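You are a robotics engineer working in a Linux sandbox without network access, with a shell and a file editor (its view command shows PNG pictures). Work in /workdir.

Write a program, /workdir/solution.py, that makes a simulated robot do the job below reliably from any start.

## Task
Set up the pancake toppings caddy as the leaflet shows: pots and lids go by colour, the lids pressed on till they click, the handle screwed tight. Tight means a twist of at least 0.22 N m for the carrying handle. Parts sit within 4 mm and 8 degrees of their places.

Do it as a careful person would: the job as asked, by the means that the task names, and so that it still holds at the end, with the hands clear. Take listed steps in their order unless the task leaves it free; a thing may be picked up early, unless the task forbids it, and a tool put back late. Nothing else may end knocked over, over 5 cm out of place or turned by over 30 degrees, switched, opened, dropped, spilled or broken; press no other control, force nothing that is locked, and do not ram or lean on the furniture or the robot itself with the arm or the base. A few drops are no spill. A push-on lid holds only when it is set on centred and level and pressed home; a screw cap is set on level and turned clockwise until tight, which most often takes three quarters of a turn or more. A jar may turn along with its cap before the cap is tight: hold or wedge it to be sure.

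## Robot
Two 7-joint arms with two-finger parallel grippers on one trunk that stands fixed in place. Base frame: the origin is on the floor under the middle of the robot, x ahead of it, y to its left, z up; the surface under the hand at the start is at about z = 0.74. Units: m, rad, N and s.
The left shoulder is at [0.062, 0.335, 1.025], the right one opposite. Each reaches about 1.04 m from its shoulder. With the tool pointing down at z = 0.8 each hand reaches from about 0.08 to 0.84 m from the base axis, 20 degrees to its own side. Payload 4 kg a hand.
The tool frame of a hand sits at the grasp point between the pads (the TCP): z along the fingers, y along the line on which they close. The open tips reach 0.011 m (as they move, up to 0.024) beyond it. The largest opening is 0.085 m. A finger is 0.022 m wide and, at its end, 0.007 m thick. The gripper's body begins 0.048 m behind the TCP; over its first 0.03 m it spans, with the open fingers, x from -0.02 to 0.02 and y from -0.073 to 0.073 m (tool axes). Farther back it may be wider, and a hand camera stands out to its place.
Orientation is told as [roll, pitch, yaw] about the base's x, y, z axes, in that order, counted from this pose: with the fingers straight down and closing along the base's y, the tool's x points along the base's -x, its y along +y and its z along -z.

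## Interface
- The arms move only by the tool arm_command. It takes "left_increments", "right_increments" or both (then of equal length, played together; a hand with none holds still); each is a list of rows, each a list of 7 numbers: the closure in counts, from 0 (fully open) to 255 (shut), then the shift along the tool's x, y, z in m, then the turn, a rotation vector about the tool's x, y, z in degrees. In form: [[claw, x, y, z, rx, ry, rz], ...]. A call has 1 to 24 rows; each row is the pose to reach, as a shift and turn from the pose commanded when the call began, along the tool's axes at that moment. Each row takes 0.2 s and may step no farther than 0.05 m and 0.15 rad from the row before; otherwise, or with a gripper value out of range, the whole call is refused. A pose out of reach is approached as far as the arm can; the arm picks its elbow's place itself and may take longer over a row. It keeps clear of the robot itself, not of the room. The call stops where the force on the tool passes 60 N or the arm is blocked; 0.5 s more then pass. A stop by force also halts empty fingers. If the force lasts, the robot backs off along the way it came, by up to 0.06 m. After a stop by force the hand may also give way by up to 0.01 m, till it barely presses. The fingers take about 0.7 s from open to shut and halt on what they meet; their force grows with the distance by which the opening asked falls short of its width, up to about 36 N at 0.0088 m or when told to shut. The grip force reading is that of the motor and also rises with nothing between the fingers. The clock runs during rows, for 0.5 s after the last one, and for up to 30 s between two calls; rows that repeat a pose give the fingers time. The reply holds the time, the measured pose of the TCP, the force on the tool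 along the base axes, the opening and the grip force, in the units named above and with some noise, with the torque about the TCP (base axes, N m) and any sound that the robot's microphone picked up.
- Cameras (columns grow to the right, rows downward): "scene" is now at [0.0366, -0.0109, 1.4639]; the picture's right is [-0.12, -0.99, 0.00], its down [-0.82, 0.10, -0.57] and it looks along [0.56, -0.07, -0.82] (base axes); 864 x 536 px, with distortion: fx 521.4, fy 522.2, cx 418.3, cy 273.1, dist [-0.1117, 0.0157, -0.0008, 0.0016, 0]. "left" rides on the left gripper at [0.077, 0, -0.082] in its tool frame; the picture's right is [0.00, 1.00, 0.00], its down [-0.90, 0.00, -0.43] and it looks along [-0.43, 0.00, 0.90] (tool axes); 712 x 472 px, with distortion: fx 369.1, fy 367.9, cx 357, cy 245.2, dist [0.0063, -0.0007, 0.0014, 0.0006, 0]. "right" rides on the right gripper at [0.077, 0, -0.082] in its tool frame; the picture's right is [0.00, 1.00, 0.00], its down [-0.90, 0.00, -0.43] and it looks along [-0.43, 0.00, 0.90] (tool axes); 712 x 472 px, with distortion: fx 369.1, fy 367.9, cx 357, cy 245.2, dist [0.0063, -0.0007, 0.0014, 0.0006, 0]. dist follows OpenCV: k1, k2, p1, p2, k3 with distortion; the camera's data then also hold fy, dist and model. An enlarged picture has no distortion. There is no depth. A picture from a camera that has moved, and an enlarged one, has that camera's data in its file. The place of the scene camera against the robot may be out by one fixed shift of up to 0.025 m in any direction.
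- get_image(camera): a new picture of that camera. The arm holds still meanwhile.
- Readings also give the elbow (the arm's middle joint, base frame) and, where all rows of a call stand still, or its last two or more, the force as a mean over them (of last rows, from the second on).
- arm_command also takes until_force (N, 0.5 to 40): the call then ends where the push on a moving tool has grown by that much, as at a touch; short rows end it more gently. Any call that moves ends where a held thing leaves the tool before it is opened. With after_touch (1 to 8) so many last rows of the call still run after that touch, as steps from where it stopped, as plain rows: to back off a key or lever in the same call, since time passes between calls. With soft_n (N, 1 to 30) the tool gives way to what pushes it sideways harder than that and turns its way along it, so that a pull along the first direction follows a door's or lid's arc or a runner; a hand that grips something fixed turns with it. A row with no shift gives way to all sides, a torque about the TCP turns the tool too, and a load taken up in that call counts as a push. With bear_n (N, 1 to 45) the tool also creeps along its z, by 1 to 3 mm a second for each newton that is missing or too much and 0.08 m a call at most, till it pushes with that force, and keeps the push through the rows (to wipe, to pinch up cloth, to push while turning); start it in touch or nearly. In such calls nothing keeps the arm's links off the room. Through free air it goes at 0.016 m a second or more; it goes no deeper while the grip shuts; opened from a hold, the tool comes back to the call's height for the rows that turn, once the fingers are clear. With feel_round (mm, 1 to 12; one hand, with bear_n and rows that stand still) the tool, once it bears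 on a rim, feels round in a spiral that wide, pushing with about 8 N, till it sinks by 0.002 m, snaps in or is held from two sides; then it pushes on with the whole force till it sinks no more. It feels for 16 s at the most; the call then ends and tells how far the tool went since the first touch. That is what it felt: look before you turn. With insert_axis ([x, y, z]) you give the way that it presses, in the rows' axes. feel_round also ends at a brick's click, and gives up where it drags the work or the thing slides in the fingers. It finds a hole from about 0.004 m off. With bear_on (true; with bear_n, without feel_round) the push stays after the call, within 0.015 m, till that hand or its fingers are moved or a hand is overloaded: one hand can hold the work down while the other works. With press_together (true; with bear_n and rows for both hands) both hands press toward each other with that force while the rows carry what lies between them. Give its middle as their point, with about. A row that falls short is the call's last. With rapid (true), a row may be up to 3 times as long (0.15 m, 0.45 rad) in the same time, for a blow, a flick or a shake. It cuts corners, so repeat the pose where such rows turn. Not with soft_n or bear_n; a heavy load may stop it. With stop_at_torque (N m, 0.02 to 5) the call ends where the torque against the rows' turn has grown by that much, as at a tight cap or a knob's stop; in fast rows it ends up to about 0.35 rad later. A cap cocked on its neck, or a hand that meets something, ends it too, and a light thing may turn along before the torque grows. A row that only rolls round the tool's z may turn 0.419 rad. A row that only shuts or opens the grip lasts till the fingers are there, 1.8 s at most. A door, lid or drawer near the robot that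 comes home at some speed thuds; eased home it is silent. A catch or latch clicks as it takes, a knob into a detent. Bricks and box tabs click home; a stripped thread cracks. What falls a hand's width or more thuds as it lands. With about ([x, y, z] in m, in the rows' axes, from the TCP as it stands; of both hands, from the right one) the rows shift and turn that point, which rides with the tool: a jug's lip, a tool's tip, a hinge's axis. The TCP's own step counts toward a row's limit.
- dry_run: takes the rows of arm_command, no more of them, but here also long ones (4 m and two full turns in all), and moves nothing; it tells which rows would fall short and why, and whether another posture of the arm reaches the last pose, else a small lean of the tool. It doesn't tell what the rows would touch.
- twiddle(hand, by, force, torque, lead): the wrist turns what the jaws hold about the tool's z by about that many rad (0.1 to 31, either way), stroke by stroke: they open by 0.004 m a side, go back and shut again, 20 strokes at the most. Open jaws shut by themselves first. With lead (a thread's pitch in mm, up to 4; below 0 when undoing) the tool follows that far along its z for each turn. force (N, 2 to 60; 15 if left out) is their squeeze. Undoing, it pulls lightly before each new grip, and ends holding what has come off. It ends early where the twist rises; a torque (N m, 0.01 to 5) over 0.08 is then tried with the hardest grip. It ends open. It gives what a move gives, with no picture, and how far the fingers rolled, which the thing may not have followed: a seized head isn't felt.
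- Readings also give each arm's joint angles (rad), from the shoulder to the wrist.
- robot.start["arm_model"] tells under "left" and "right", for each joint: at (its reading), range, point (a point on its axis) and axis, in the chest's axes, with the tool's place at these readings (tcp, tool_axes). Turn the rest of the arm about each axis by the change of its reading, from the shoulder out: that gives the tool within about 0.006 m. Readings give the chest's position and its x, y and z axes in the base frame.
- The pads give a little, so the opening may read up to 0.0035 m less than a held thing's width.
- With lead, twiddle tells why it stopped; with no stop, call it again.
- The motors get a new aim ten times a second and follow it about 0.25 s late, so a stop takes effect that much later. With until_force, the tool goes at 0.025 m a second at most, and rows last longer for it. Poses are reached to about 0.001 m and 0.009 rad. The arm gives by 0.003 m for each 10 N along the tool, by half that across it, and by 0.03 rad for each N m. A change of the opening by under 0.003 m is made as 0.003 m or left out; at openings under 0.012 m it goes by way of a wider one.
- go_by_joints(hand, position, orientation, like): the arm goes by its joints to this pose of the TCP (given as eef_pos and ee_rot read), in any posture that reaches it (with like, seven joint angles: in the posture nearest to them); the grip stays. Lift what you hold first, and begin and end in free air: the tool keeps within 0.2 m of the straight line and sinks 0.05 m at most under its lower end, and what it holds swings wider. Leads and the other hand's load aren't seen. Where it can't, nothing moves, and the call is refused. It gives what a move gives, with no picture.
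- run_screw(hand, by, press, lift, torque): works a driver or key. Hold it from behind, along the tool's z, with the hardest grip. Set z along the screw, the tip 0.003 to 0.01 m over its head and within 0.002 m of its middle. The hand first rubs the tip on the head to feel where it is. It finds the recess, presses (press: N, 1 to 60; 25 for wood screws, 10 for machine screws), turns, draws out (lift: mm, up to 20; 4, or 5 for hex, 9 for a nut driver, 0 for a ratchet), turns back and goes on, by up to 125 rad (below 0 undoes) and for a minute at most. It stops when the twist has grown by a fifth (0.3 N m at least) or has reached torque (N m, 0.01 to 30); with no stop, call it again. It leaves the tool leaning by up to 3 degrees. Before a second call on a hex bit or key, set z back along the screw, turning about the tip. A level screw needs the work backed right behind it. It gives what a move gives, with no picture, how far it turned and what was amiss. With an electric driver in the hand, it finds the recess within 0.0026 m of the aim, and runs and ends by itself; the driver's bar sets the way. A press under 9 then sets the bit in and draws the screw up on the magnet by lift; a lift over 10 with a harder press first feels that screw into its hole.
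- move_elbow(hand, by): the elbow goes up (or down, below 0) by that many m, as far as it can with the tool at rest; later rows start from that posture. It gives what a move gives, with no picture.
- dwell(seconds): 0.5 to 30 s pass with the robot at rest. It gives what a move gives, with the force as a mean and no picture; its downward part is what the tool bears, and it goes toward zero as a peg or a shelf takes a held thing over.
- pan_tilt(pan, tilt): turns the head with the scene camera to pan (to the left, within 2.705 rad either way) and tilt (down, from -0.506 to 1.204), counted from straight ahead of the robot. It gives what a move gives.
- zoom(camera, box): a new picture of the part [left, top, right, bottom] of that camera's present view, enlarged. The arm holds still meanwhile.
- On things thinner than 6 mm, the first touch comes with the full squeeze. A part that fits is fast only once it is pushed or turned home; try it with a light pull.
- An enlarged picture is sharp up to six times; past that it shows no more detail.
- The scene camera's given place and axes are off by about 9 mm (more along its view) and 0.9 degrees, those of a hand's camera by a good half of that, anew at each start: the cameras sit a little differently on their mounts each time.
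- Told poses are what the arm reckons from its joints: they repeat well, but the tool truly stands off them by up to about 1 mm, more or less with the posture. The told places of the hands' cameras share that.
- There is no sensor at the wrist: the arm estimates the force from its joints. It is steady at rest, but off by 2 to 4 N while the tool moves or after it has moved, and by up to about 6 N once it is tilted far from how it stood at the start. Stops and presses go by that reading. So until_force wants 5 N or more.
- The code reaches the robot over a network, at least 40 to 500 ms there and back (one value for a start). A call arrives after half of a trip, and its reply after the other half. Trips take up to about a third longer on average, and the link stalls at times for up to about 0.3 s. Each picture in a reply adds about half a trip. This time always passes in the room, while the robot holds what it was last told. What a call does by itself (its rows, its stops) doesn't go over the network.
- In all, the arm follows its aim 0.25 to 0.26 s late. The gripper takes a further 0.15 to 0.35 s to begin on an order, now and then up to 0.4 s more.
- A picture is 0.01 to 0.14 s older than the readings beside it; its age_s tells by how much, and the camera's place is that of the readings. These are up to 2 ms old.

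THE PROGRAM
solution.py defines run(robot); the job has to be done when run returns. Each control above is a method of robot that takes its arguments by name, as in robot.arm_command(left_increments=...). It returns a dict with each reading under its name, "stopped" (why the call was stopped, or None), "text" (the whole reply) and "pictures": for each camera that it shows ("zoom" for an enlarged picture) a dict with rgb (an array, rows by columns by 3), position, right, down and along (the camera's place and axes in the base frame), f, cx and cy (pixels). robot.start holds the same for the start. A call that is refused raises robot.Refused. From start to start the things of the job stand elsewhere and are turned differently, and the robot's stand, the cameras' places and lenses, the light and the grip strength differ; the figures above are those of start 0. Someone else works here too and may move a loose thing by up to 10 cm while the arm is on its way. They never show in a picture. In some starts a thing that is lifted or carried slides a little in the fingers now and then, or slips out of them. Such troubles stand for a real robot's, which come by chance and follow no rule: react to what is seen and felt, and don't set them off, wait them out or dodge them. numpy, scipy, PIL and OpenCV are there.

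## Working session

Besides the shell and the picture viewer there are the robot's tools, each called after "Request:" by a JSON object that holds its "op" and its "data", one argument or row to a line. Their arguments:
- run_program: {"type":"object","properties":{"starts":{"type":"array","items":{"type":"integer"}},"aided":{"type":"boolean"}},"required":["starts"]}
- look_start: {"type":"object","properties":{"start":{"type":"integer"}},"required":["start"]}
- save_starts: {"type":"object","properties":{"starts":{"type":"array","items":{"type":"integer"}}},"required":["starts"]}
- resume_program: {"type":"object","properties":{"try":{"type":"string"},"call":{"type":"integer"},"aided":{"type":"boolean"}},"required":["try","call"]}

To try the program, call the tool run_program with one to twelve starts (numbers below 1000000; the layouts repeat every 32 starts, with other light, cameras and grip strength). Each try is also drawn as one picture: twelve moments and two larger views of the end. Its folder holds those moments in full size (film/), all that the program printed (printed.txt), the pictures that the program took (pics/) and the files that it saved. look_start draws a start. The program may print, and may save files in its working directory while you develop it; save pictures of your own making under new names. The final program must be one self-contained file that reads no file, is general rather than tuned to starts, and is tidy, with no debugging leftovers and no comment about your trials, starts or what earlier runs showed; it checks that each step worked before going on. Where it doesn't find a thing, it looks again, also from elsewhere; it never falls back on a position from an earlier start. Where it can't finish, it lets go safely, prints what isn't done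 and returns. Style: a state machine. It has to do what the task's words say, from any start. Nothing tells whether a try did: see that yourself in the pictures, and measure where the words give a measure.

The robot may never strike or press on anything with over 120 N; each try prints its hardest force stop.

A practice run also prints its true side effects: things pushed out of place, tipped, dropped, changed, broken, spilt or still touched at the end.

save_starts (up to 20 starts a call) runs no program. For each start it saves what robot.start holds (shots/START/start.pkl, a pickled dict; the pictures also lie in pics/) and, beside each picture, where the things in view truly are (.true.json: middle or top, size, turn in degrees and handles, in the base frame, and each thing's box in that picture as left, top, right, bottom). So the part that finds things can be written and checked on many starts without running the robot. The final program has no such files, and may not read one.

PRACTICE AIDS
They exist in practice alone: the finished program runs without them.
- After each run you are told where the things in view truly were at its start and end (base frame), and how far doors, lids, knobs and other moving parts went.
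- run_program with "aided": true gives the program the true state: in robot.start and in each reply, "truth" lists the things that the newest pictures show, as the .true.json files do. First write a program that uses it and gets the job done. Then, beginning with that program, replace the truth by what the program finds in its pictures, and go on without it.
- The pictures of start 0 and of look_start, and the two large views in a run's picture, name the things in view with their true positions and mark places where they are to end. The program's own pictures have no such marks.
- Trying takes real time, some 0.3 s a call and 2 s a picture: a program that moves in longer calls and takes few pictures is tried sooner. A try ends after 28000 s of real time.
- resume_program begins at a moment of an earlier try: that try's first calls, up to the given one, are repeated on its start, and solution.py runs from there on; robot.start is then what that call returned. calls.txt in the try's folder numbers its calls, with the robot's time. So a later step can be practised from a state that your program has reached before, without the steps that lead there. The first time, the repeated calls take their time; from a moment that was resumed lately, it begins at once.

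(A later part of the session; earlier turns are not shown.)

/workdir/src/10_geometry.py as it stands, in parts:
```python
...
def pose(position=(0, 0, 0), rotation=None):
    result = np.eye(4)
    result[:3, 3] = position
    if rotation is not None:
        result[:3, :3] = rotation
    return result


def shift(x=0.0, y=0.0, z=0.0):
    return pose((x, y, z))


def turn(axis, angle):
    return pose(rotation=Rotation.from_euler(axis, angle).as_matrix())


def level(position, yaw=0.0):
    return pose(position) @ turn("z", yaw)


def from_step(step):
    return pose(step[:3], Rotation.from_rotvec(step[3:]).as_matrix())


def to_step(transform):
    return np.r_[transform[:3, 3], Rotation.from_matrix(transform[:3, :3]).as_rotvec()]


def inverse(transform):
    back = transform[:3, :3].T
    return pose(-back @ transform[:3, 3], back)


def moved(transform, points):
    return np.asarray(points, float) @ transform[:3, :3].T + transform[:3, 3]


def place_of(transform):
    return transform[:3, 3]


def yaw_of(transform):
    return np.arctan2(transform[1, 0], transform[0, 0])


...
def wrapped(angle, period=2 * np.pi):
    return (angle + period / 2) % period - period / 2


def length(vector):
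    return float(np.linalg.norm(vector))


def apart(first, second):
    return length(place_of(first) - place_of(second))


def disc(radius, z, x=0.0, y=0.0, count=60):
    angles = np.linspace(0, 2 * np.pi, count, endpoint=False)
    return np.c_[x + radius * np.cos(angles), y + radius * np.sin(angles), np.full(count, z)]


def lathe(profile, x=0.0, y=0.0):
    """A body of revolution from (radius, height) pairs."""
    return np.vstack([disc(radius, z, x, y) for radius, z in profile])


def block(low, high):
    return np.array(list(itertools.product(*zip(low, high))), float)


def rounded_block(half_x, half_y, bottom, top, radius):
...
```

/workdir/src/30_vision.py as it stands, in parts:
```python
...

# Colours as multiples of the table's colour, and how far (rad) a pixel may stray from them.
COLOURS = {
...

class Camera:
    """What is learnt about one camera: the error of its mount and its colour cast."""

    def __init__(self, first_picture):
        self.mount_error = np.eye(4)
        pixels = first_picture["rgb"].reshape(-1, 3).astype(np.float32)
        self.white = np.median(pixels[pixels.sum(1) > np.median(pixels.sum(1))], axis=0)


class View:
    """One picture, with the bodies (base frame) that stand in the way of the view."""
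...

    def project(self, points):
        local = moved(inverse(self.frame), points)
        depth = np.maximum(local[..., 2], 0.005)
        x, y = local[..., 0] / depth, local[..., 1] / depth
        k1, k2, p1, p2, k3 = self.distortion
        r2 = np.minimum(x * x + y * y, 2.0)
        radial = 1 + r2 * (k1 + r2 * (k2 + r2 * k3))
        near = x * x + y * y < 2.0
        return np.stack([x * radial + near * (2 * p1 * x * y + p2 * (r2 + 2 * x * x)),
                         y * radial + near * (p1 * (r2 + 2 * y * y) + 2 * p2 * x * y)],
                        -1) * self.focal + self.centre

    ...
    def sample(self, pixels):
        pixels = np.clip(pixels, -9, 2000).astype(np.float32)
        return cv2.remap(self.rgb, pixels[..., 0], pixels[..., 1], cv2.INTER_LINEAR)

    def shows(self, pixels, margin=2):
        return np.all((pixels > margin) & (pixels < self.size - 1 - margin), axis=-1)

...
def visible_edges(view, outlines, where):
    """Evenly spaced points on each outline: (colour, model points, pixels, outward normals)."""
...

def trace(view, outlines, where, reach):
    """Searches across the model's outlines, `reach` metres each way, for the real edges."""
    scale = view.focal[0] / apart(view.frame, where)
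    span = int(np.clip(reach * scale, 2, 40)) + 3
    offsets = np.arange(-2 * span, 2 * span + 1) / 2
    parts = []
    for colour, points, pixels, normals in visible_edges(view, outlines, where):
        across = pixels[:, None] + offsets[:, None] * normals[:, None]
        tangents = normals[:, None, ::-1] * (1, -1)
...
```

View /tmp/m1.png

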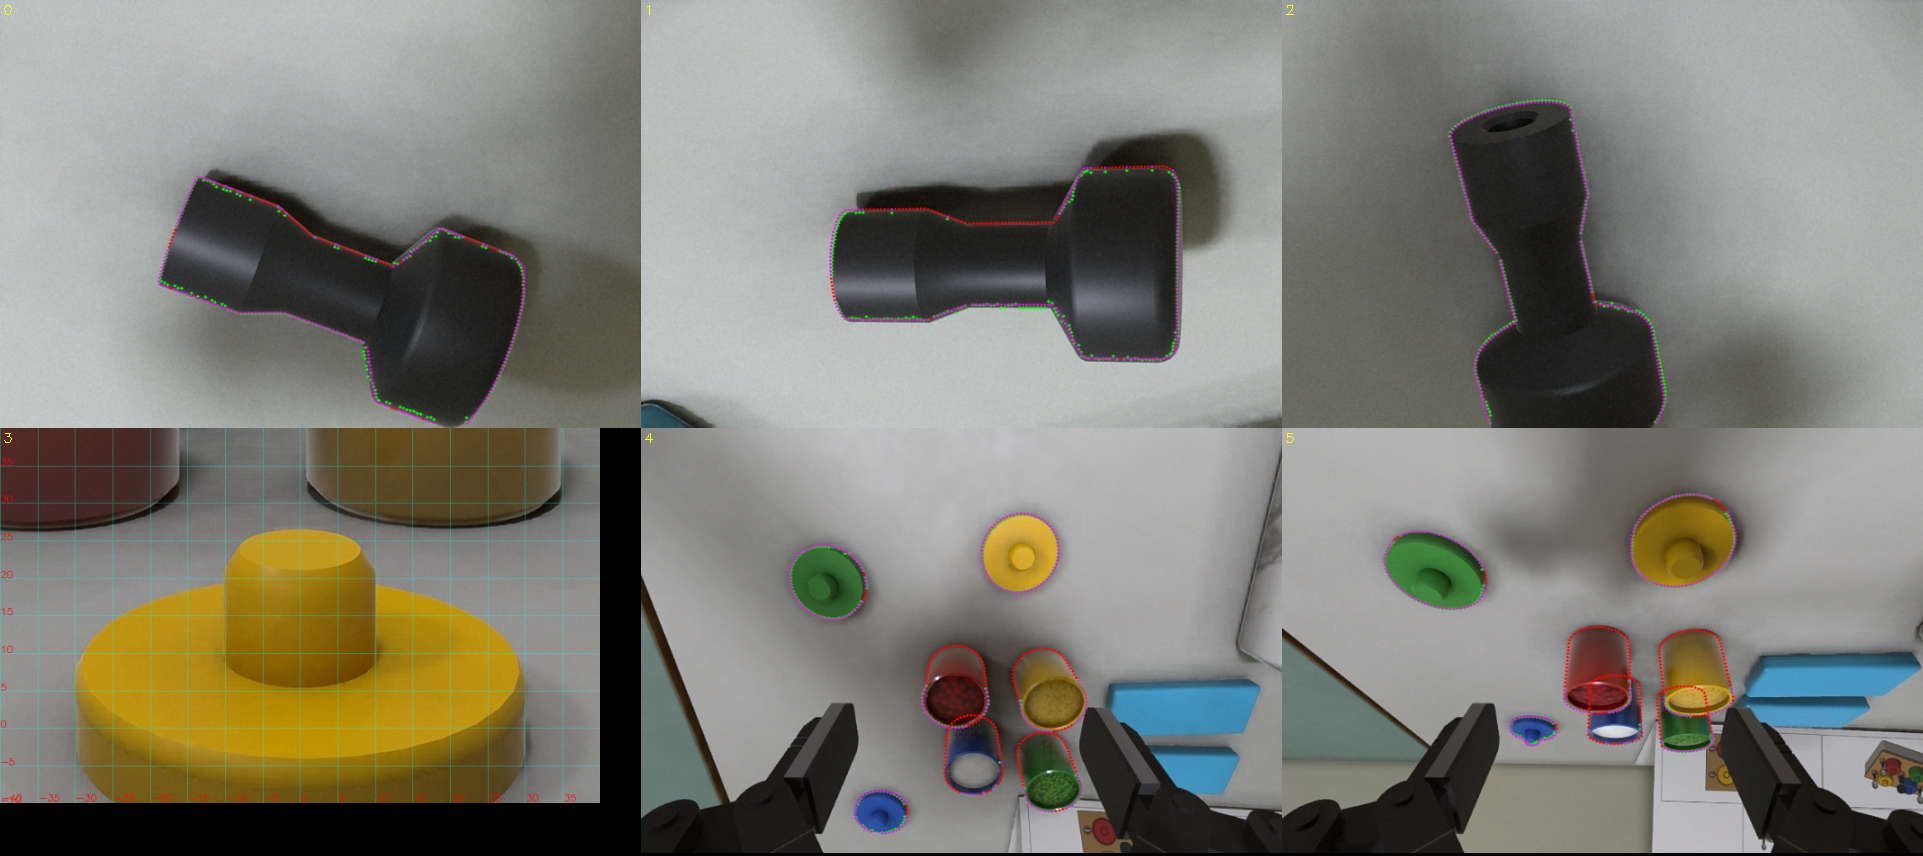

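View /tmp/m2.png

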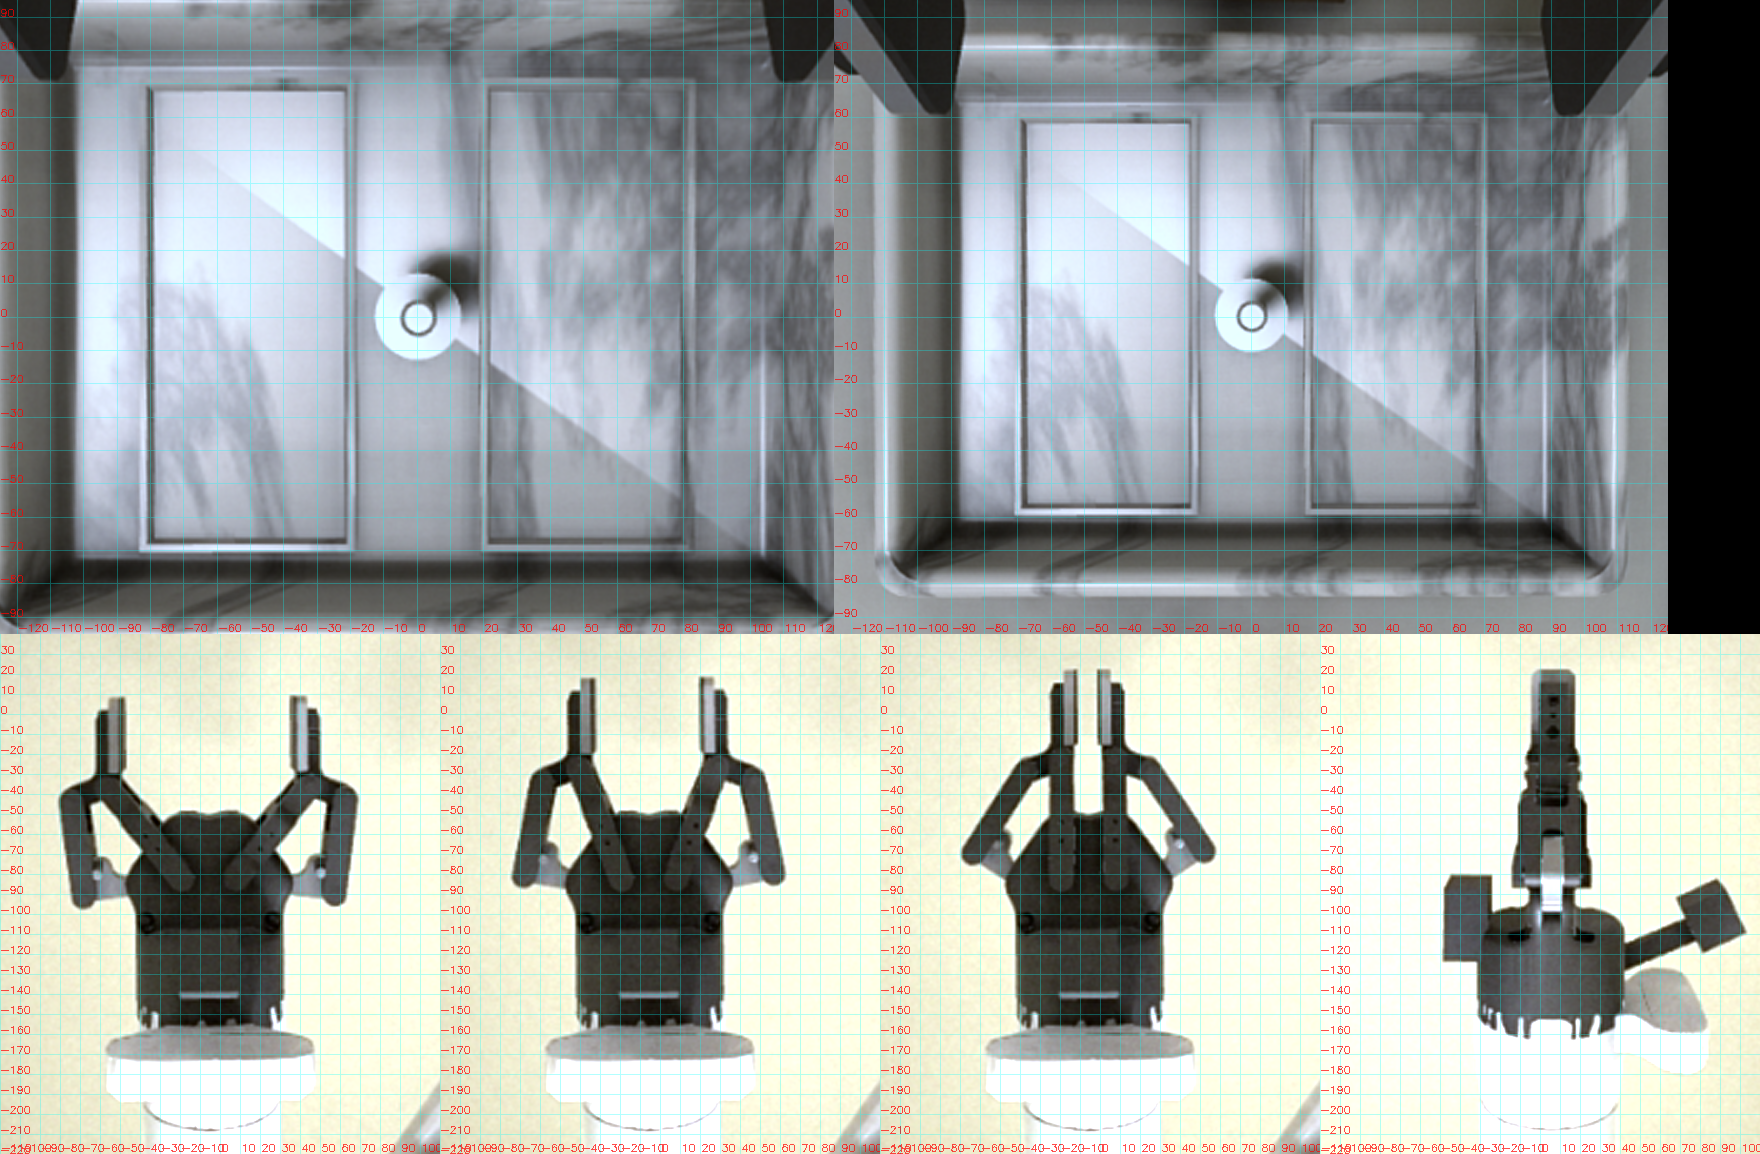

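```bash
cd /workdir
cat > src/20_models.py <<'EOF'
# --------------------------------------------------------------------------------------
# Models (metres). Each has its origin in the middle of its foot, with z up.
# --------------------------------------------------------------------------------------

# A convex body whose outline shows in `colour`; it `hides` the outlines that fall within it.
Outline = namedtuple("Outline", "points colour hides", defaults=(True,))


class Solid:
    """A convex body for clearance checks."""

    def __init__(self, points):
        hull = ConvexHull(points)
        self.points = points[hull.vertices]
        self.triangles = points[hull.simplices]
        self.planes = np.unique(hull.equations.round(4), axis=0)
        self.low, self.high = points.min(0), points.max(0)

    def distance(self, points, horizon):
        near = points[np.all((points > self.low - horizon) & (points < self.high + horizon), axis=1)]
        if not len(near):
            return horizon
        return min((near @ self.planes[:, :3].T + self.planes[:, 3]).max(1).min(), horizon)

    def skin(self, spacing):
        """Points spread over the surface."""
        clouds = [self.points]
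        for a, b, c in self.triangles:
            count = int(max(length(a - b), length(b - c), length(c - a)) / spacing * 1.5) + 1
            i, j = np.tril_indices(count + 1)
            clouds.append(a + np.outer(count - i, b - a) / count + np.outer(j, c - a) / count)
        cloud = np.vstack(clouds)
        return cloud[np.unique(np.round(cloud / spacing), axis=0, return_index=True)[1]]


class Model:
    """`period` is the turn after which the thing looks the same, 0 for a round one."""

    def __init__(self, outlines, period, bodies=None):
        self.outlines, self.period = outlines, period
        self.colour = outlines[0].colour
        self.solids = [Solid(body) for body in bodies or [o.points for o in outlines if o.hides]]
        self.points = np.vstack([solid.points for solid in self.solids])
        self.middle = (self.points.min(0) + self.points.max(0)) / 2
        self.radius = np.linalg.norm(self.points - self.middle, axis=1).max()

    @functools.cached_property
    def skin(self):
        return np.vstack([solid.skin(0.008) for solid in self.solids])


CORNERS = {"red": (1, -1), "green": (-1, -1), "yellow": (1, 1), "blue": (-1, 1)}
HOLES = {colour: (0.050 * x, 0.039 * y) for colour, (x, y) in CORNERS.items()}
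SOCKETS = [(0.095 * x, 0.039 * y) for x, y in CORNERS.values()]
RACK_HOLES = (0.075, 0.025, -0.025, -0.075)

COOLER = Model(
    [Outline(rounded_block(0.115, 0.086, 0, 0.052, 0.005), "marble")], np.pi,
    [block((x, -0.086, 0), (x + 0.010, 0.086, 0.052)) for x in (-0.115, 0.105)]
    + [block((-0.115, y, 0), (0.115, y + 0.010, 0.052)) for y in (-0.086, 0.076)]
    + [block((-0.115, -0.086, 0), (0.115, 0.086, 0.010)),
       lathe([(0.011, 0), (0.011, 0.052)]), lathe([(0.004, 0.052), (0.004, 0.086)])])
ICE_PACK = Model([Outline(rounded_block(0.027, 0.065, 0, 0.017, 0.003), "ice")], np.pi)
DECK_PLATE = block((-0.115, -0.086, 0.005), (0.115, 0.086, 0.013))
DECK_STUBS = [lathe([(0.014, 0.013), (0.014, 0.029)])] + [
    lathe([(0.0105, 0.013), (0.0105, 0.025)], x, y) for x, y in SOCKETS]
DECK = Model(
    [Outline(DECK_PLATE, "wood", False)]
    + [Outline(disc(0.0325, 0.013, x, y), colour, False) for colour, (x, y) in HOLES.items()]
    + [Outline(stub, None) for stub in DECK_STUBS], 2 * np.pi,
    [DECK_PLATE, block((-0.104, -0.075, 0), (0.104, 0.075, 0.005))] + DECK_STUBS)
HANDLE = Model([Outline(lathe(profile), "black") for profile in (
    [(0.008, 0.041), (0.018, 0.047), (0.018, 0.061), (0.0172, 0.0632), (0.015, 0.064)],
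    [(0.008, 0.024), (0.008, 0.041)],
    [(0.011, 0), (0.011, 0.016), (0.008, 0.024)])], 0)
POTS = {colour: Model([Outline(lathe([(0.026, 0.002), (0.026, 0.0515)]), colour)], 0) for colour in CORNERS}
LIDS = {colour: Model([Outline(lathe([(0.030, 0), (0.030, 0.008), (0.0285, 0.010)]), colour),
                       Outline(lathe([(0.010, 0.010), (0.010, 0.020), (0.008, 0.024)]), colour)], 0)
        for colour in CORNERS}
SPOON = Model([Outline(lathe([(0.0055, 0), (0.0055, 0.080)]), "black"),
               Outline(lathe([(0.003, 0.080), (0.012, 0.097), (0.012, 0.113), (0.005, 0.123)]) * (1, 0.35, 1),
                       None)], 2 * np.pi)
RACK = Model([Outline(block((-0.097, -0.024, 0), (0.100, 0.024, 0.030)), "wood"),
              Outline(block((0.100, -0.024, 0), (0.150, 0.024, 0.008)), "wood"),
              Outline(lathe([(0.0035, 0.008), (0.0035, 0.020)], 0.128), None)], 2 * np.pi)

FULL_OPENING = 0.085
HAND_CAMERA = np.array([0.077, 0.0, -0.082])
WRIST = np.array([0.0, 0.0, -0.309])


def finger_reach(opening):
    """How far the finger tips stand beyond the tool point; they swing on a link."""
    return np.sqrt(0.0575 ** 2 - (opening / 2 - 0.0055) ** 2) - 0.033


@functools.cache
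def hand_model(opening_mm):
    """The gripper and the wrist in the tool frame: (convex bodies, points over their surface)."""
    half, tip = opening_mm / 2000, finger_reach(opening_mm / 1000)
    linkage = [(0.0135, half, tip - 0.038), (0.0135, half + 0.014, tip - 0.036), (0.0135, half + 0.032, tip - 0.044),
               (0.0135, 0.064 + 0.2 * half, -0.062 - 0.65 * half), (0.0195, 0.006, -0.085),
               (0.0195, half + 0.002, tip - 0.058)]
    finger = [block((-0.011, half, tip - 0.038), (0.011, half + 0.0075, tip)),
              block((-0.009, half + 0.0075, tip - 0.038), (0.009, half + 0.0135, tip - 0.006)),
              np.array([(side * x, y, z) for x, y, z in linkage for side in (-1, 1)])]
    fingers = finger + [body * (1, -1, 1) for body in finger]
    rest = [block((-0.016, -0.022, -0.095), (0.016, 0.022, -0.047)),
            lathe([(0.038, -0.092), (0.040, -0.160), (0.047, -0.200), (0.047, -0.360)]),
            block((-0.056, -0.022, -0.123), (-0.030, 0.022, -0.078)),
            block((0.060, -0.016, -0.120), (0.098, 0.016, -0.079)),
            block((0.035, -0.047, -0.182), (0.079, 0.047, -0.124))]
    skin = [Solid(body).skin(0.005) for body in fingers] + [Solid(body).skin(0.011) for body in rest]
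    return fingers + rest, np.vstack(skin)


EOF
cat > src/00_head.py <<'EOF'
import functools
import itertools
from collections import namedtuple

import cv2
import numpy as np
from scipy.spatial import ConvexHull
from scipy.spatial.transform import Rotation

EOF
python3 - <<'EOF'
s=open('/workdir/src/30_vision.py').read()
a=s.index('# Colours as multiples'); b=s.index('class Camera')
s=s[:a]+'''# Colours as multiples of the table's colour, and the least saturation at which they count.
COLOURS = {
    "red": ((0.95, 0.27, 0.23), 0.35), "green": ((0.32, 0.66, 0.29), 0.30),
    "yellow": ((1.20, 0.93, 0.16), 0.66), "blue": ((0.25, 0.48, 0.97), 0.35),
    "ice": ((0.44, 0.97, 1.27), 0.35), "wood": ((1.05, 0.77, 0.48), 0.28),
}
HUE_TOLERANCE = {"red": 0.40, "green": 0.40, "yellow": 0.25, "blue": 0.25, "ice": 0.22, "wood": 0.22}

Trace = namedtuple("Trace", "points normals pixels found")


def ramp(value, low, high):
    return np.clip((value - low) / (high - low), 0, 1)


def tint(rgb, colour):
    """Each pixel's saturation toward the colour, and how well its hue agrees (0 to 1)."""
    wanted = np.float32(COLOURS[colour][0]) - np.mean(COLOURS[colour][0], dtype=np.float32)
    brightness = rgb.mean(-1)
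    chroma = rgb - brightness[..., None]
    along = chroma @ wanted / length(wanted)
    hue_error = np.arccos(np.clip(along / (np.linalg.norm(chroma, axis=-1) + 1e-6), -1, 1))
    return along / (brightness + 0.02), ramp(hue_error / HUE_TOLERANCE[colour], 1.3, 0.7)


def blueness(rgb):
    return (rgb[..., 2] - rgb[..., 0]) / (rgb[..., 2] + rgb[..., 0] + 0.05)


def likeness(rgb, colour):
    """How much each pixel looks like the colour, from 0 to 1."""
    if colour == "black":
        return ramp(rgb.max(-1), 0.50, 0.34)
    saturation, hue = tint(rgb, colour)
    return hue * ramp(saturation / COLOURS[colour][1], 0.8, 1.2)


'''+s[b:]
a=s.index('def trace(')
s=s[:a]+'''def edge_merit(rgb, colour):
    """Along profiles sampled every half pixel: edge strength, and how much it looks like the body's edge."""
    inside, outside = np.s_[:, 2:-10], np.s_[:, 10:-2]
    change = rgb[:, 2:] - rgb[:, :-2]
    if colour == "marble":
        summed = np.cumsum(blueness(rgb), axis=1)
        merit = ramp((2 * summed[:, 6:-6] - summed[:, :-12] - summed[:, 12:]) / 6, 0, 0.02)
    elif colour == "black":
        brightness = rgb.mean(-1)
        merit = ramp(brightness[inside], 0.60, 0.40) * ramp(brightness[outside] / (brightness[inside] + 0.02), 1.2, 2.0)
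    else:
        change -= change.mean(-1, keepdims=True)
        saturation, hue = tint(rgb, colour)
        merit = hue[inside] * ramp((saturation[inside] - saturation[outside]) / COLOURS[colour][1], 0.1, 0.6)
    return np.linalg.norm(change, axis=-1), merit


def trace(view, outlines, where, reach):
    """Searches across the model's outlines, `reach` metres each way, for the real edges."""
    span = int(np.clip(reach * view.scale(where), 2, 40)) + 3
    offsets = np.arange(-2 * span, 2 * span + 1) / 2
    parts = [(np.zeros((0, 3)), np.zeros((0, 2)), np.zeros((0, 2)), np.zeros(0, bool))]
    for colour, points, pixels, normals in visible_edges(view, outlines, where):
        across = pixels[:, None] + offsets[:, None] * normals[:, None]
        tangents = normals[:, None, ::-1] * (1, -1)
        sideways = range(-7, 8) if colour == "marble" else range(-1, 2)
        strength, merit = edge_merit(np.mean([view.sample(across + k * tangents) for k in sideways], axis=0), colour)
        before, here, after = strength[:, 4:-6], strength[:, 5:-5], strength[:, 6:-4]
        merit = merit * ((here >= before) & (here > after)) * here / (here + 0.04) * view.shows(across[:, 6:-6], 4)
        best = np.arange(len(points)), np.argmax(merit * (1 - 0.5 * (offsets[6:-6] / span) ** 2), axis=1)
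        bend = np.minimum(before[best] - 2 * here[best] + after[best], -1e-6)
        offset = offsets[6:-6][best[1]] + 0.25 * (before[best] - after[best]) / bend
        parts.append((points, normals, pixels + offset[:, None] * normals, merit[best] > 0.12))
    return Trace(*(np.concatenate(column) for column in zip(*parts)))


def misses(view, edges, where):
    """By how many pixels the traced edges lie outside the model's outline."""
    return np.sum((edges.pixels - view.project(moved(where, edges.points))) * edges.normals, 1)


class Fit:
    """A model's pose under adjustment; `freedom` is how far it may be out along and about its own axes."""

    def __init__(self, outlines, where, freedom):
        self.outlines, self.guess, self.where = outlines, where, where
        self.freedom = np.maximum(freedom, 1e-6)
        self.traces = []
        self.support = 0.0
        self.matched = 0

    def refine(self, views, reaches):
        """Moves the model till its outlines lie on the edges; `support` is the share that then does."""
        for reach in reaches:
            self.traces = [(view, trace(view, self.outlines, self.where, reach)) for view in views]
            adjust([self], reach)
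        matches = [edges.found & (np.abs(misses(view, edges, self.where)) < max(1.2, 0.0007 * view.scale(self.where)))
                   for view, edges in self.traces]
        self.matched = sum(int(match.sum()) for match in matches)
        self.support = self.matched / max(sum(len(match) for match in matches), 12)
        return self


def adjust(fits, reach, camera=None, camera_freedom=np.ones(6)):
    """Robust least squares over the fits' traced edges, for their poses and optionally a camera's mount."""
    spread = np.concatenate([fit.freedom for fit in fits] + [camera_freedom])
    first_mount = camera.mount_error if camera else None
    widths = np.geomspace(reach, 0.0004, 8) if camera else reach * np.array([1.0, 0.5, 0.3, 0.3])
    for width in widths:
        strayed = [to_step(inverse(fit.guess) @ fit.where) for fit in fits]
        strayed.append(to_step(inverse(first_mount) @ camera.mount_error) if camera else np.zeros(6))
        matrix, pull = np.diag(spread ** -2.0), -np.concatenate(strayed) / spread ** 2
        for i, fit in enumerate(fits):
            for view, edges in fit.traces:
                to_camera = inverse(view.frame) @ fit.where
                local = moved(to_camera, edges.points)
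                slope = edges.normals * view.focal / local[:, 2:]
                slope = np.c_[slope, -np.sum(slope * local[:, :2], 1) / local[:, 2]]
                own = slope @ to_camera[:3, :3]
                jacobian = np.zeros((len(local), len(spread)))
                jacobian[:, 6 * i:6 * i + 6] = np.c_[own, np.cross(edges.points, own)]
                if view.camera is camera:
                    jacobian[:, -6:] = -np.c_[slope, np.cross(local, slope)]
                error = misses(view, edges, fit.where)
                weight = 0.3 * edges.found / (1 + (error / max(width * view.scale(fit.where), 0.8)) ** 2) ** 2
                matrix += jacobian.T @ (jacobian * weight[:, None])
                pull += jacobian.T @ (error * weight)
        steps = np.linalg.solve(matrix, pull).reshape(-1, 6)
        for fit, step in zip(fits, steps):
            fit.where = fit.where @ from_step(step)
        if camera:
            camera.mount_error = camera.mount_error @ from_step(steps[-1])


'''
s=s.replace('''    def project(self, points):
''','''    def scale(self, where):
        """Pixels to the metre at a pose."""
        return self.focal[0] / max(apart(self.frame, where), 0.03)

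    def project(self, points):
''')
open('/workdir/src/30_vision.py','w').write(s)
EOF
cat > src/40_arm.py <<'EOF'
# --------------------------------------------------------------------------------------
# The arms.
# --------------------------------------------------------------------------------------

ARM_REACH = 0.722
ROWS_PER_CALL = 24


def tool_pose(position, yaw, pitch=0.0, roll=0.0):
    """Fingers down, then leaned; at yaw 0 the camera is on the robot's side and pitch < 0 points away."""
    return level(position, yaw) @ turn("y", pitch) @ turn("x", roll) @ pose(rotation=FINGERS_DOWN)


def yaw_and_lean(tool):
    """Splits a tool's orientation into a turn about the vertical and a lean (rotation vector) after it."""
    rotation = Rotation.from_matrix(tool[:3, :3] @ FINGERS_DOWN)
    _, _, z, w = rotation.as_quat()
    yaw = 2 * np.arctan2(z, w)
    return yaw, (Rotation.from_euler("z", -yaw) * rotation).as_rotvec()


def between(start, end, step, angle_step):
    """The poses of a straight move in even steps, without its start."""
    change = to_step(inverse(start) @ end)
    count = int(max(length(change[:3]) / step, length(change[3:]) / angle_step) + 0.999) or 1
    return [start @ from_step(change * i / count) for i in range(1, count + 1)]


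class Link:
    """Passes calls to the robot and keeps the newest readings."""

    def __init__(self, robot):
        self.robot = robot
        self.readings = dict(robot.start)

    def call(self, control, **arguments):
        reply = getattr(self.robot, control)(**arguments)
        self.readings.update(reply)
        return reply


class Arm:
    def __init__(self, link, name):
        self.link, self.name = link, name
        self.side = 1 if name == "left" else -1
        self.camera = Camera(link.robot.start["pictures"][name])
        chest = link.readings["chest position"]
        self.shoulder = np.add(chest, link.robot.start["arm_model"][name]["point"][1])
        self.opening = FULL_OPENING
        self.heard = ""

    def reading(self, what):
        return np.array(self.link.readings[f"{self.name}_{what}"])

    @property
    def tool(self):
        turned = Rotation.from_euler("xyz", self.reading("ee_rot")).as_matrix()
        return pose(self.reading("eef_pos"), turned @ FINGERS_DOWN)

    @property
    def gap(self):
        return float(self.reading("finger_gap"))

    def bodies(self):
        return [moved(self.tool, body) for body in hand_model(round(self.gap * 1000))[0]]

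    def stretch(self, tool):
        return length(moved(tool, WRIST) - self.shoulder)

    def rows(self, poses):
        claw = float(np.clip(round(255 * (1 - self.opening / FULL_OPENING)), 0, 255))
        steps = [to_step(inverse(self.tool) @ target) for target in poses]
        return {f"{self.name}_increments": [[claw, *step[:3].tolist(), *np.degrees(step[3:]).tolist()] for step in steps]}

    def command(self, poses, **options):
        """One call; returns why it was stopped, or None."""
        reply = self.link.call("arm_command", **self.rows(poses), **options)
        self.heard += reply["text"]
        return reply["stopped"]

    def follow(self, path, step=0.04, angle_step=0.14, **options):
        """Goes through the poses; returns why it was stopped, or None."""
        path = list(path)
        while path:
            poses, last = [], self.tool
            while path and len(poses) < ROWS_PER_CALL:
                steps = between(last, path[0], step, angle_step)
                if len(poses) + len(steps) <= ROWS_PER_CALL:
                    last = path.pop(0)
                poses += steps[:ROWS_PER_CALL - len(poses)]
            stopped = self.command(poses, **options)
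            if stopped:
                return stopped
            if apart(self.tool, poses[-1]) > 0.015:
                return "the arm fell short"
        return None

    def settle(self, target, tolerance=0.0003):
        """Trims the pose by the readings."""
        for _ in range(4):
            error = to_step(inverse(self.tool) @ target)
            if length(error[:3]) < tolerance and length(error[3:]) < 15 * tolerance:
                return
            if self.follow([target], step=0.01, angle_step=0.05):
                return

    def set_opening(self, opening):
        self.opening = opening
        self.command([self.tool] * 2)


EOF
cat > dev/build.sh <<'EOF'
#!/bin/bash
# build.sh [extra files...]  -> solution.py
cd /workdir; cat src/*.py "$@" > solution.py; python3 -c "import ast;ast.parse(open('/workdir/solution.py').read())"
EOF
chmod +x dev/build.sh
cat > dev/exp1.py <<'EOF'
import pickle
np.set_printoptions(precision=4,suppress=True,linewidth=200)
def run(robot):
    L=Link(robot); A={h:Arm(L,h) for h in('left','right')}; D=[]
    truth={}
    for t in robot.start['truth']: truth.setdefault(t['name'],[]).append(level(t['centre'][:2]+[t['foot_top_z'][0]],np.radians(t['yaw'])))
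    def look(a,tag=''):
        p=L.call('get_image',camera=a.name)['pictures'][a.name]; D.append(dict(tag=tag,pic=p,tool=a.tool,gap=a.gap,hand=a.name,mount=a.camera.mount_error))
        return View(p,a.camera,a.bodies()[:6])
    def go(a,T,**k):
        s=a.follow([T] if isinstance(T,np.ndarray) else T,**k)
        if s: print('  STOP',s)
        return s
    def rep(a,tag): print(tag,'t',L.readings['clock'],a.reading('eef_pos'),'F',a.reading('ft_force'),'gap',a.gap,a.reading('grip_force'),'q7',a.reading('joint angles')[6])
    def aim(X,yaw,pitch,dist):
        T=tool_pose((0,0,0),np.radians(yaw),np.radians(pitch)); T[:3,3]=np.array(X)-moved(T,HAND_CAMERA+dist*np.array([-0.35,0,0.937])); return T
    def calib(a,X,things,vs):
        V=[]
        for v in vs: go(a,aim(X,*v)); V.append(look(a,'cal'))
        fits=[]
        for m,w in things:
            f=Fit(m.outlines,w,np.array([.02,.02,.004,0,0,.1*(m.period>0)]))
            for v in V:
                g=Fit(m.outlines,w,np.array([.02,.02,.003,0,0,.1*(m.period>0)])).refine([v],(.015,.008,.004,.002))
                if g.support>0.4 and g.matched>20: f.traces+=g.traces
            fits.append(f)
        adjust(fits,0.01,a.camera,np.array([.005]*3+[.01]*3))
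        for f in fits: f.traces=[(v,trace(v,f.outlines,f.where,.002)) for v in V]
        adjust(fits,0.002,a.camera,np.array([.005]*3+[.01]*3))
        print('mount',to_step(a.camera.mount_error))
        for f in fits: print('   ',(f.where-f.guess)[:3,3]*1000,len(f.traces))
    l,r=A['left'],A['right']
    for a in A.values():
        go(a,tool_pose((0.33,0.5*a.side,1.1),0))
        L.call('go_by_joints',hand=a.name,position=[0.33,0.5*a.side,1.1],orientation=[0,0,1.57*a.side],like=[-0.5,0.2,0,1.6,0,1.3,1.5] if a.side>0 else [-0.5,0.2,0,1.6,0,1.3,1.5]); print(a.reading('joint angles'),L.readings['clock'])
    L.call('pan_tilt',pan=0.0,tilt=0.95)
    deck=truth['caddy deck'][0]
    calib(l,place_of(deck),[(DECK,deck)],[(100,20,0.2),(180,25,0.22),(240,0,0.22),(140,-15,0.28),(60,-25,0.24),(10,10,0.24)])
    go(l,tool_pose((0.33,0.5,1.1),1.0))
    names={'red':'cranberry','green':'chives','yellow':'apple sauce','blue':'sour cream'}
    th=[(LIDS[c],truth[c+' pot lid'][0]) for c in names]+[(POTS[c],truth[n+' pot'][0]) for c,n in names.items()]
    calib(r,[0.55,-0.27,0.76],th,[(-100,20,0.24),(-180,25,0.24),(-240,0,0.24),(-140,-15,0.28),(-60,-25,0.24),(-10,10,0.24)])
    def measure(a,m,w,tag,free=(.01,.01,.001,0,0,.1)):
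        f=Fit(m.outlines,w,np.array(free)*(1,1,1,1,1,m.period>0)).refine([look(a,tag)],(.006,.003,.0015,.001)); print(tag,to_step(inverse(w)@f.where)*1000,'sup %.2f'%f.support,f.matched); return f.where
    def pick(a,m,w,grip,width,tag,slack=0.012,lift=0.09):
        T=w@grip; a.opening=min(0.085,width+slack)
        go(a,[shift(z=max(0,0.96-a.tool[2,3]))@a.tool,shift(z=0.95-T[2,3])@T,shift(z=0.07)@T]); w=measure(a,m,w,tag); T=w@grip
        go(a,shift(z=0.02)@T); go(a,T,step=0.01,until_force=8); a.settle(T); print('  err',to_step(inverse(T)@a.tool)*1000)
        a.set_opening(max(0,width-0.009)); rep(a,'  gripped'); H=inverse(a.tool)@w
        measure(a,m,w,tag+' gripped',(.003,.003,.003,.05,.05,.05))
        go(a,shift(z=lift)@a.tool,step=0.02); rep(a,'  lifted'); measure(a,m,a.tool@H,tag+' lifted',(.003,.003,.003,.05,.05,.05))
        return H
    def place(a,m,H,seat,entry,width,tag,via=[],release=True):
        T=seat@inverse(H); go(a,via+[shift(z=max(entry+0.02,a.tool[2,3]-T[2,3]))@T,shift(z=entry)@T],step=0.03); a.settle(shift(z=entry)@T); print('  err',to_step(inverse(shift(z=entry)@T)@a.tool)*1000)
        measure(a,m,a.tool@H,tag+' hover',(.003,.003,.003,.05,.05,.05)); rep(a,'  hover')
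        go(a,shift(z=-0.006)@T,step=0.003,until_force=6); rep(a,'  down'); print('  seat err',to_step(inverse(seat)@a.tool@H)*1000)
        if release:
            a.set_opening(width+0.007); rep(a,'  open'); go(a,shift(z=0.08)@a.tool,step=0.02); measure(a,m,seat,tag+' placed',(.003,.003,.003,0,0,.05))
    C=truth['marble cooler'][0]; C=level(place_of(C),wrapped(yaw_of(C),np.pi))
    go(r,aim(place_of(C),-90,10,0.27)); C=measure(r,COOLER,C,'cooler')
    for k,w in enumerate(truth['ice pack']):
        w=level(place_of(w),wrapped(yaw_of(w),np.pi))
        a=l if w[1,3]>0 else r
        if a is l: go(r,tool_pose((0.33,-0.5,1.1),-1.5))
        g=tool_pose((0,0.033*a.side,0.004+finger_reach(0.054)),np.pi/2*a.side)
        H=pick(a,ICE_PACK,w,g,0.054,'pack',lift=0.10); place(a,ICE_PACK,H,C@shift(0.05*(1-2*k),0,0.010),0.02,0.054,'pack')
        go(a,[shift(z=0.1)@a.tool,tool_pose((0.33,0.5*a.side,1.1),1.5*a.side)])
    go(l,aim(place_of(C),90,10,0.27)); C=measure(l,COOLER,C,'cooler')
    deck=level(place_of(deck),yaw_of(deck))
    seat=C@shift(z=0.047)@turn('z',np.pi*(abs(wrapped(yaw_of(deck)-yaw_of(C)))>np.pi/2))
    H=pick(l,DECK,deck,tool_pose((0,0,0.0155+finger_reach(0.028)),np.pi/2-yaw_of(deck)),0.028,'deck',lift=0.11)
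    place(l,DECK,H,seat,0.045,0.028,'deck')
    pickle.dump(D,open('data.pkl','wb'))
EOF
dev/build.sh dev/exp1.py
```

```text
(no output)
```

Request:
{"op": "run_program", "data": {
  "starts": [6],
  "aided": true
}}

```text
start 6: the program ran to its end; ended at 165 s after 101 calls; force stops 0; side effects: none; picture: runs/009_start6/film.png
truly, at the start (base frame, m): marble cooler middle [0.552, -0.034, 0.783], turned 9.0 degrees; ice pack middle [0.725, 0.096, 0.748], turned 0.0 degrees; ice pack middle [0.735, -0.08, 0.748], turned 0.0 degrees; sour cream pot middle [0.743, -0.289, 0.766], turned 86.0 degrees; apple sauce pot middle [0.635, -0.22, 0.766], turned -92.0 degrees; chives pot middle [0.724, -0.202, 0.766], turned -80.0 degrees; cranberry pot middle [0.627, -0.293, 0.766], turned -89.0 degrees; caddy deck middle [0.487, 0.25, 0.754], turned 108.0 degrees; topping spoon middle [0.731, 0.428, 0.809], turned -90.0 degrees; topping spoon middle [0.732, 0.378, 0.809], turned -90.0 degrees; topping spoon middle [0.732, 0.328, 0.809], turned -90.0 degrees; topping spoon middle [0.732, 0.278, 0.809], turned -90.0 degrees; blue pot lid middle [0.766, -0.464, 0.752], turned 91.0 degrees; yellow pot lid middle [0.439, -0.291, 0.752], turned -17.0 degrees; green pot lid middle [0.552, -0.435, 0.752], turned -59.0 degrees; red pot lid middle [0.552, -0.196, 0.752], turned -115.0 degrees
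truly, at the end (base frame, m): marble cooler middle [0.552, -0.034, 0.783], turned 9.0 degrees; ice pack middle [0.602, -0.026, 0.762], turned 9.0 degrees; ice pack middle [0.504, -0.043, 0.762], turned 9.0 degrees; sour cream pot middle [0.743, -0.289, 0.766], turned 86.0 degrees; apple sauce pot middle [0.635, -0.22, 0.766], turned -92.0 degrees; chives pot middle [0.724, -0.202, 0.766], turned -80.0 degrees; cranberry pot middle [0.627, -0.293, 0.766], turned -89.0 degrees; caddy deck middle [0.473, 0.184, 0.754], turned 105.0 degrees; topping spoon middle [0.731, 0.428, 0.809], turned -90.0 degrees; topping spoon middle [0.732, 0.378, 0.809], turned -90.0 degrees; topping spoon middle [0.732, 0.328, 0.809], turned -90.0 degrees; topping spoon middle [0.732, 0.278, 0.809], turned -90.0 degrees; blue pot lid middle [0.766, -0.464, 0.752], turned 91.0 degrees; yellow pot lid middle [0.439, -0.291, 0.752], turned -17.0 degrees; green pot lid middle [0.552, -0.435, 0.752], turned -59.0 degrees; red pot lid middle [0.552, -0.196, 0.752], turned -115.0 degrees

  down t 91.2 [0.5967 0.0059 0.7786] F [-1.  -0.5  1.4] gap 0.054 27.2 q7 0.81
  seat err [ 0.2271 -0.1464  2.5667 -2.     -0.0003  2.1949]
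  open t 92.7 [0.5967 0.0059 0.7786] F [-0.2 -0.7  2.3] gap 0.0611 0.1 q7 0.805
pack placed [ 0.6806  0.2764  1.4706 -0.     -0.     -2.575 ] sup 0.97 190
  STOP the arm fell short
pack [-1.4165  1.1485  0.8809 -0.     -0.      0.5354] sup 0.98 127
  err [-0.0484 -0.1012  0.11   -2.0033 -1.9967 -3.2629]
  gripped t 113.7 [ 0.7334 -0.1118  0.7653] F [ 1.1  0.1 -0.1] gap 0.054 27.4 q7 1.208
pack gripped [-0.5389 -0.7869  2.1677  2.8533 10.3692 -4.5163] sup 1.00 114
  lifted t 115.6 [ 0.7328 -0.1118  0.8647] F [ 0.1 -0.7 -3.2] gap 0.054 27.3 q7 1.227
pack lifted [-0.1797 -1.8035  1.7734 11.1674  3.0974 -2.2281] sup 1.00 117
  err [-0.5864 -0.2867  0.2866 -1.0016  2.004  -1.5826]
pack hover [ -0.8491   0.2724   2.8421 -11.1185   3.7168  -3.5885] sup 0.94 107
  hover t 122.4 [ 0.5076 -0.0756  0.796 ] F [-0.2  0.9 -1.4] gap 0.054 27.6 q7 1.031
  STOP stopped in row 8 (right hand): the force on the tool changed by as much as was asked; the commanded pose now lies on the row's line, as far along as the tool got
  down t 125.0 [ 0.508  -0.0748  0.7795] F [-0.2  0.6  0.5] gap 0.054 27.5 q7 1.045
  seat err [ 0.2121  0.1858  3.2803  2.004  -0.9919  1.5886]
  open t 126.5 [ 0.508  -0.0748  0.7795] F [-0.4  0.4  0.4] gap 0.0611 0.1 q7 1.045
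pack placed [-0.8651  0.0853  6.0063 -0.      0.      1.04  ] sup 0.92 178
cooler [ 0.2305  0.9585 -1.0475  0.      0.     -4.7344] sup 0.54 93
deck [ 0.5111  0.1005 -0.5031  0.      0.     -1.6699] sup 1.00 458
  err [ 0.6551  0.0454 -0.7349 -0.0001  2.      0.1265]
  gripped t 148.0 [0.4869 0.2498 0.7786] F [-1.7  0.4  3.8] gap 0.0192 0.0 q7 1.271
deck gripped [ -1.884    0.1521  -2.0301 -38.0358  35.1142 -12.5326] sup 0.02 8
  lifted t 150.3 [0.4865 0.2501 0.8891] F [ 0.  -0.7  2.1] gap 0.0192 0.1 q7 1.321
deck lifted [  1.917    0.1051  -0.0567  -0.9755   5.626  -22.4359] sup 0.00 2
  err [ 0.0363 -0.2927 -0.0775  7.0037 -6.9911  2.5448]
deck hover [ 2.1942 -2.8058 -0.3984 38.5137  9.7502 26.0874] sup 0.02 10
  hover t 157.2 [ 0.5528 -0.033   0.872 ] F [0.1 0.5 1. ] gap 0.0192 0.0 q7 -0.375
  down t 161.8 [ 0.5525 -0.0334  0.8209] F [-0.6 -0.6  2.8] gap 0.0192 0.1 q7 -0.365
  seat err [ 0.2204  0.2909 -6.0224  5.3733  0.3576  0.4647]
  open t 163.3 [ 0.5525 -0.0333  0.8209] F [-0.6 -0.7  2.7] gap 0.0352 0.0 q7 -0.365
deck placed [-0.0005 -0.2561  0.1607 -0.      0.     92.7925] sup 0.05 21
```

```bash
cd /workdir; head -50 runs/009_start6/printed.txt | cut -c1-200
```

```text
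[-1.141  0.035 -0.593  1.655  0.019  1.454  2.115] 9.9
[-1.169  0.044 -0.625  1.651  0.023  1.459  2.117] 16.4
mount [-0.0035 -0.0012  0.0001 -0.0066  0.0022 -0.0062]
    [ 0.009   0.3349 -0.2215] 6
mount [-0.0031 -0.0005 -0.0038  0.0002  0.0057  0.0036]
    [-1.3556  0.9322 -0.1756] 6
    [-2.0225 -4.3424  0.1147] 6
    [-4.6739 -1.0465  0.4383] 6
    [  7.1833 -10.1787  -1.0089] 6
    [-0.2035 -1.2102  1.4462] 6
    [-2.1868  2.4103  2.9215] 6
    [0.0951 0.5092 1.2184] 6
    [ 1.9419 -1.2095  0.8175] 6
cooler [-0.0734 -0.3102  1.8668 -0.     -0.      5.8682] sup 0.58 102
pack [ 0.2092  0.0769 -0.6316  0.     -0.     -5.8573] sup 0.98 194
  err [ 0.5728 -0.6009 -0.1024 -0.      0.      0.939 ]
  gripped t 81.8 [0.7259 0.1286 0.7636] F [-0.6 -1.4 -0.1] gap 0.054 27.4 q7 1.234
pack gripped [  0.5209   0.1931   0.1718  -2.2665 -11.0402  -3.7234] sup 0.96 110
  lifted t 83.8 [0.725  0.129  0.8634] F [0.  0.1 2. ] gap 0.054 27.4 q7 1.244
pack lifted [  0.5691   0.6248   0.3223  -6.0319 -13.7579  -6.8949] sup 0.96 110
  err [-0.2154 -0.1055 -0.1016  0.0022  2.     -2.1949]
pack hover [ 0.1866  0.4329  0.2841  1.7351 -1.4651 -4.9839] sup 0.99 114
  hover t 88.3 [0.5966 0.0062 0.7962] F [-1.7 -1.2  0.8] gap 0.054 27.3 q7 0.812
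  STOP stopped in row 9 (left hand): the force on the tool changed by as much as was asked; the commanded pose now lies on the row's line, as far along as the tool got
  down t 91.2 [0.5967 0.0059 0.7786] F [-1.  -0.5  1.4] gap 0.054 27.2 q7 0.81
  seat err [ 0.2271 -0.1464  2.5667 -2.     -0.0003  2.1949]
  open t 92.7 [0.5967 0.0059 0.7786] F [-0.2 -0.7  2.3] gap 0.0611 0.1 q7 0.805
pack placed [ 0.6806  0.2764  1.4706 -0.     -0.     -2.575 ] sup 0.97 190
  STOP the arm fell short
pack [-1.4165  1.1485  0.8809 -0.     -0.      0.5354] sup 0.98 127
  err [-0.0484 -0.1012  0.11   -2.0033 -1.9967 -3.2629]
  gripped t 113.7 [ 0.7334 -0.1118  0.7653] F [ 1.1  0.1 -0.1] gap 0.054 27.4 q7 1.208
pack gripped [-0.5389 -0.7869  2.1677  2.8533 10.3692 -4.5163] sup 1.00 114
  lifted t 115.6 [ 0.7328 -0.1118  0.8647] F [ 0.1 -0.7 -3.2] gap 0.054 27.3 q7 1.227
pack lifted [-0.1797 -1.8035  1.7734 11.1674  3.0974 -2.2281] sup 1.00 117
  err [-0.5864 -0.2867  0.2866 -1.0016  2.004  -1.5826]
pack hover [ -0.8491   0.2724   2.8421 -11.1185   3.7168  -3.5885] sup 0.94 107
  hover t 122.4 [ 0.5076 -0.0756  0.796 ] F [-0.2  0.9 -1.4] gap 0.054 27.6 q7 1.031
  STOP stopped in row 8 (right hand): the force on the tool changed by as much as was asked; the commanded pose now lies on the row's line, as far along as the tool got
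  down t 125.0 [ 0.508  -0.0748  0.7795] F [-0.2  0.6  0.5] gap 0.054 27.5 q7 1.045
  seat err [ 0.2121  0.1858  3.2803  2.004  -0.9919  1.5886]
  open t 126.5 [ 0.508  -0.0748  0.7795] F [-0.4  0.4  0.4] gap 0.0611 0.1 q7 1.045
pack placed [-0.8651  0.0853  6.0063 -0.      0.      1.04  ] sup 0.92 178
cooler [ 0.2305  0.9585 -1.0475  0.      0.     -4.7344] sup 0.54 93
deck [ 0.5111  0.1005 -0.5031  0.      0.     -1.6699] sup 1.00 458
  err [ 0.6551  0.0454 -0.7349 -0.0001  2.      0.1265]
  gripped t 148.0 [0.4869 0.2498 0.7786] F [-1.7  0.4  3.8] gap 0.0192 0.0 q7 1.271
deck gripped [ -1.884    0.1521  -2.0301 -38.0358  35.1142 -12.5326] sup 0.02 8
  lifted t 150.3 [0.4865 0.2501 0.8891] F [ 0.  -0.7  2.1] gap 0.0192 0.1 q7 1.321
deck lifted [  1.917    0.1051  -0.0567  -0.9755   5.626  -22.4359] sup 0.00 2
```

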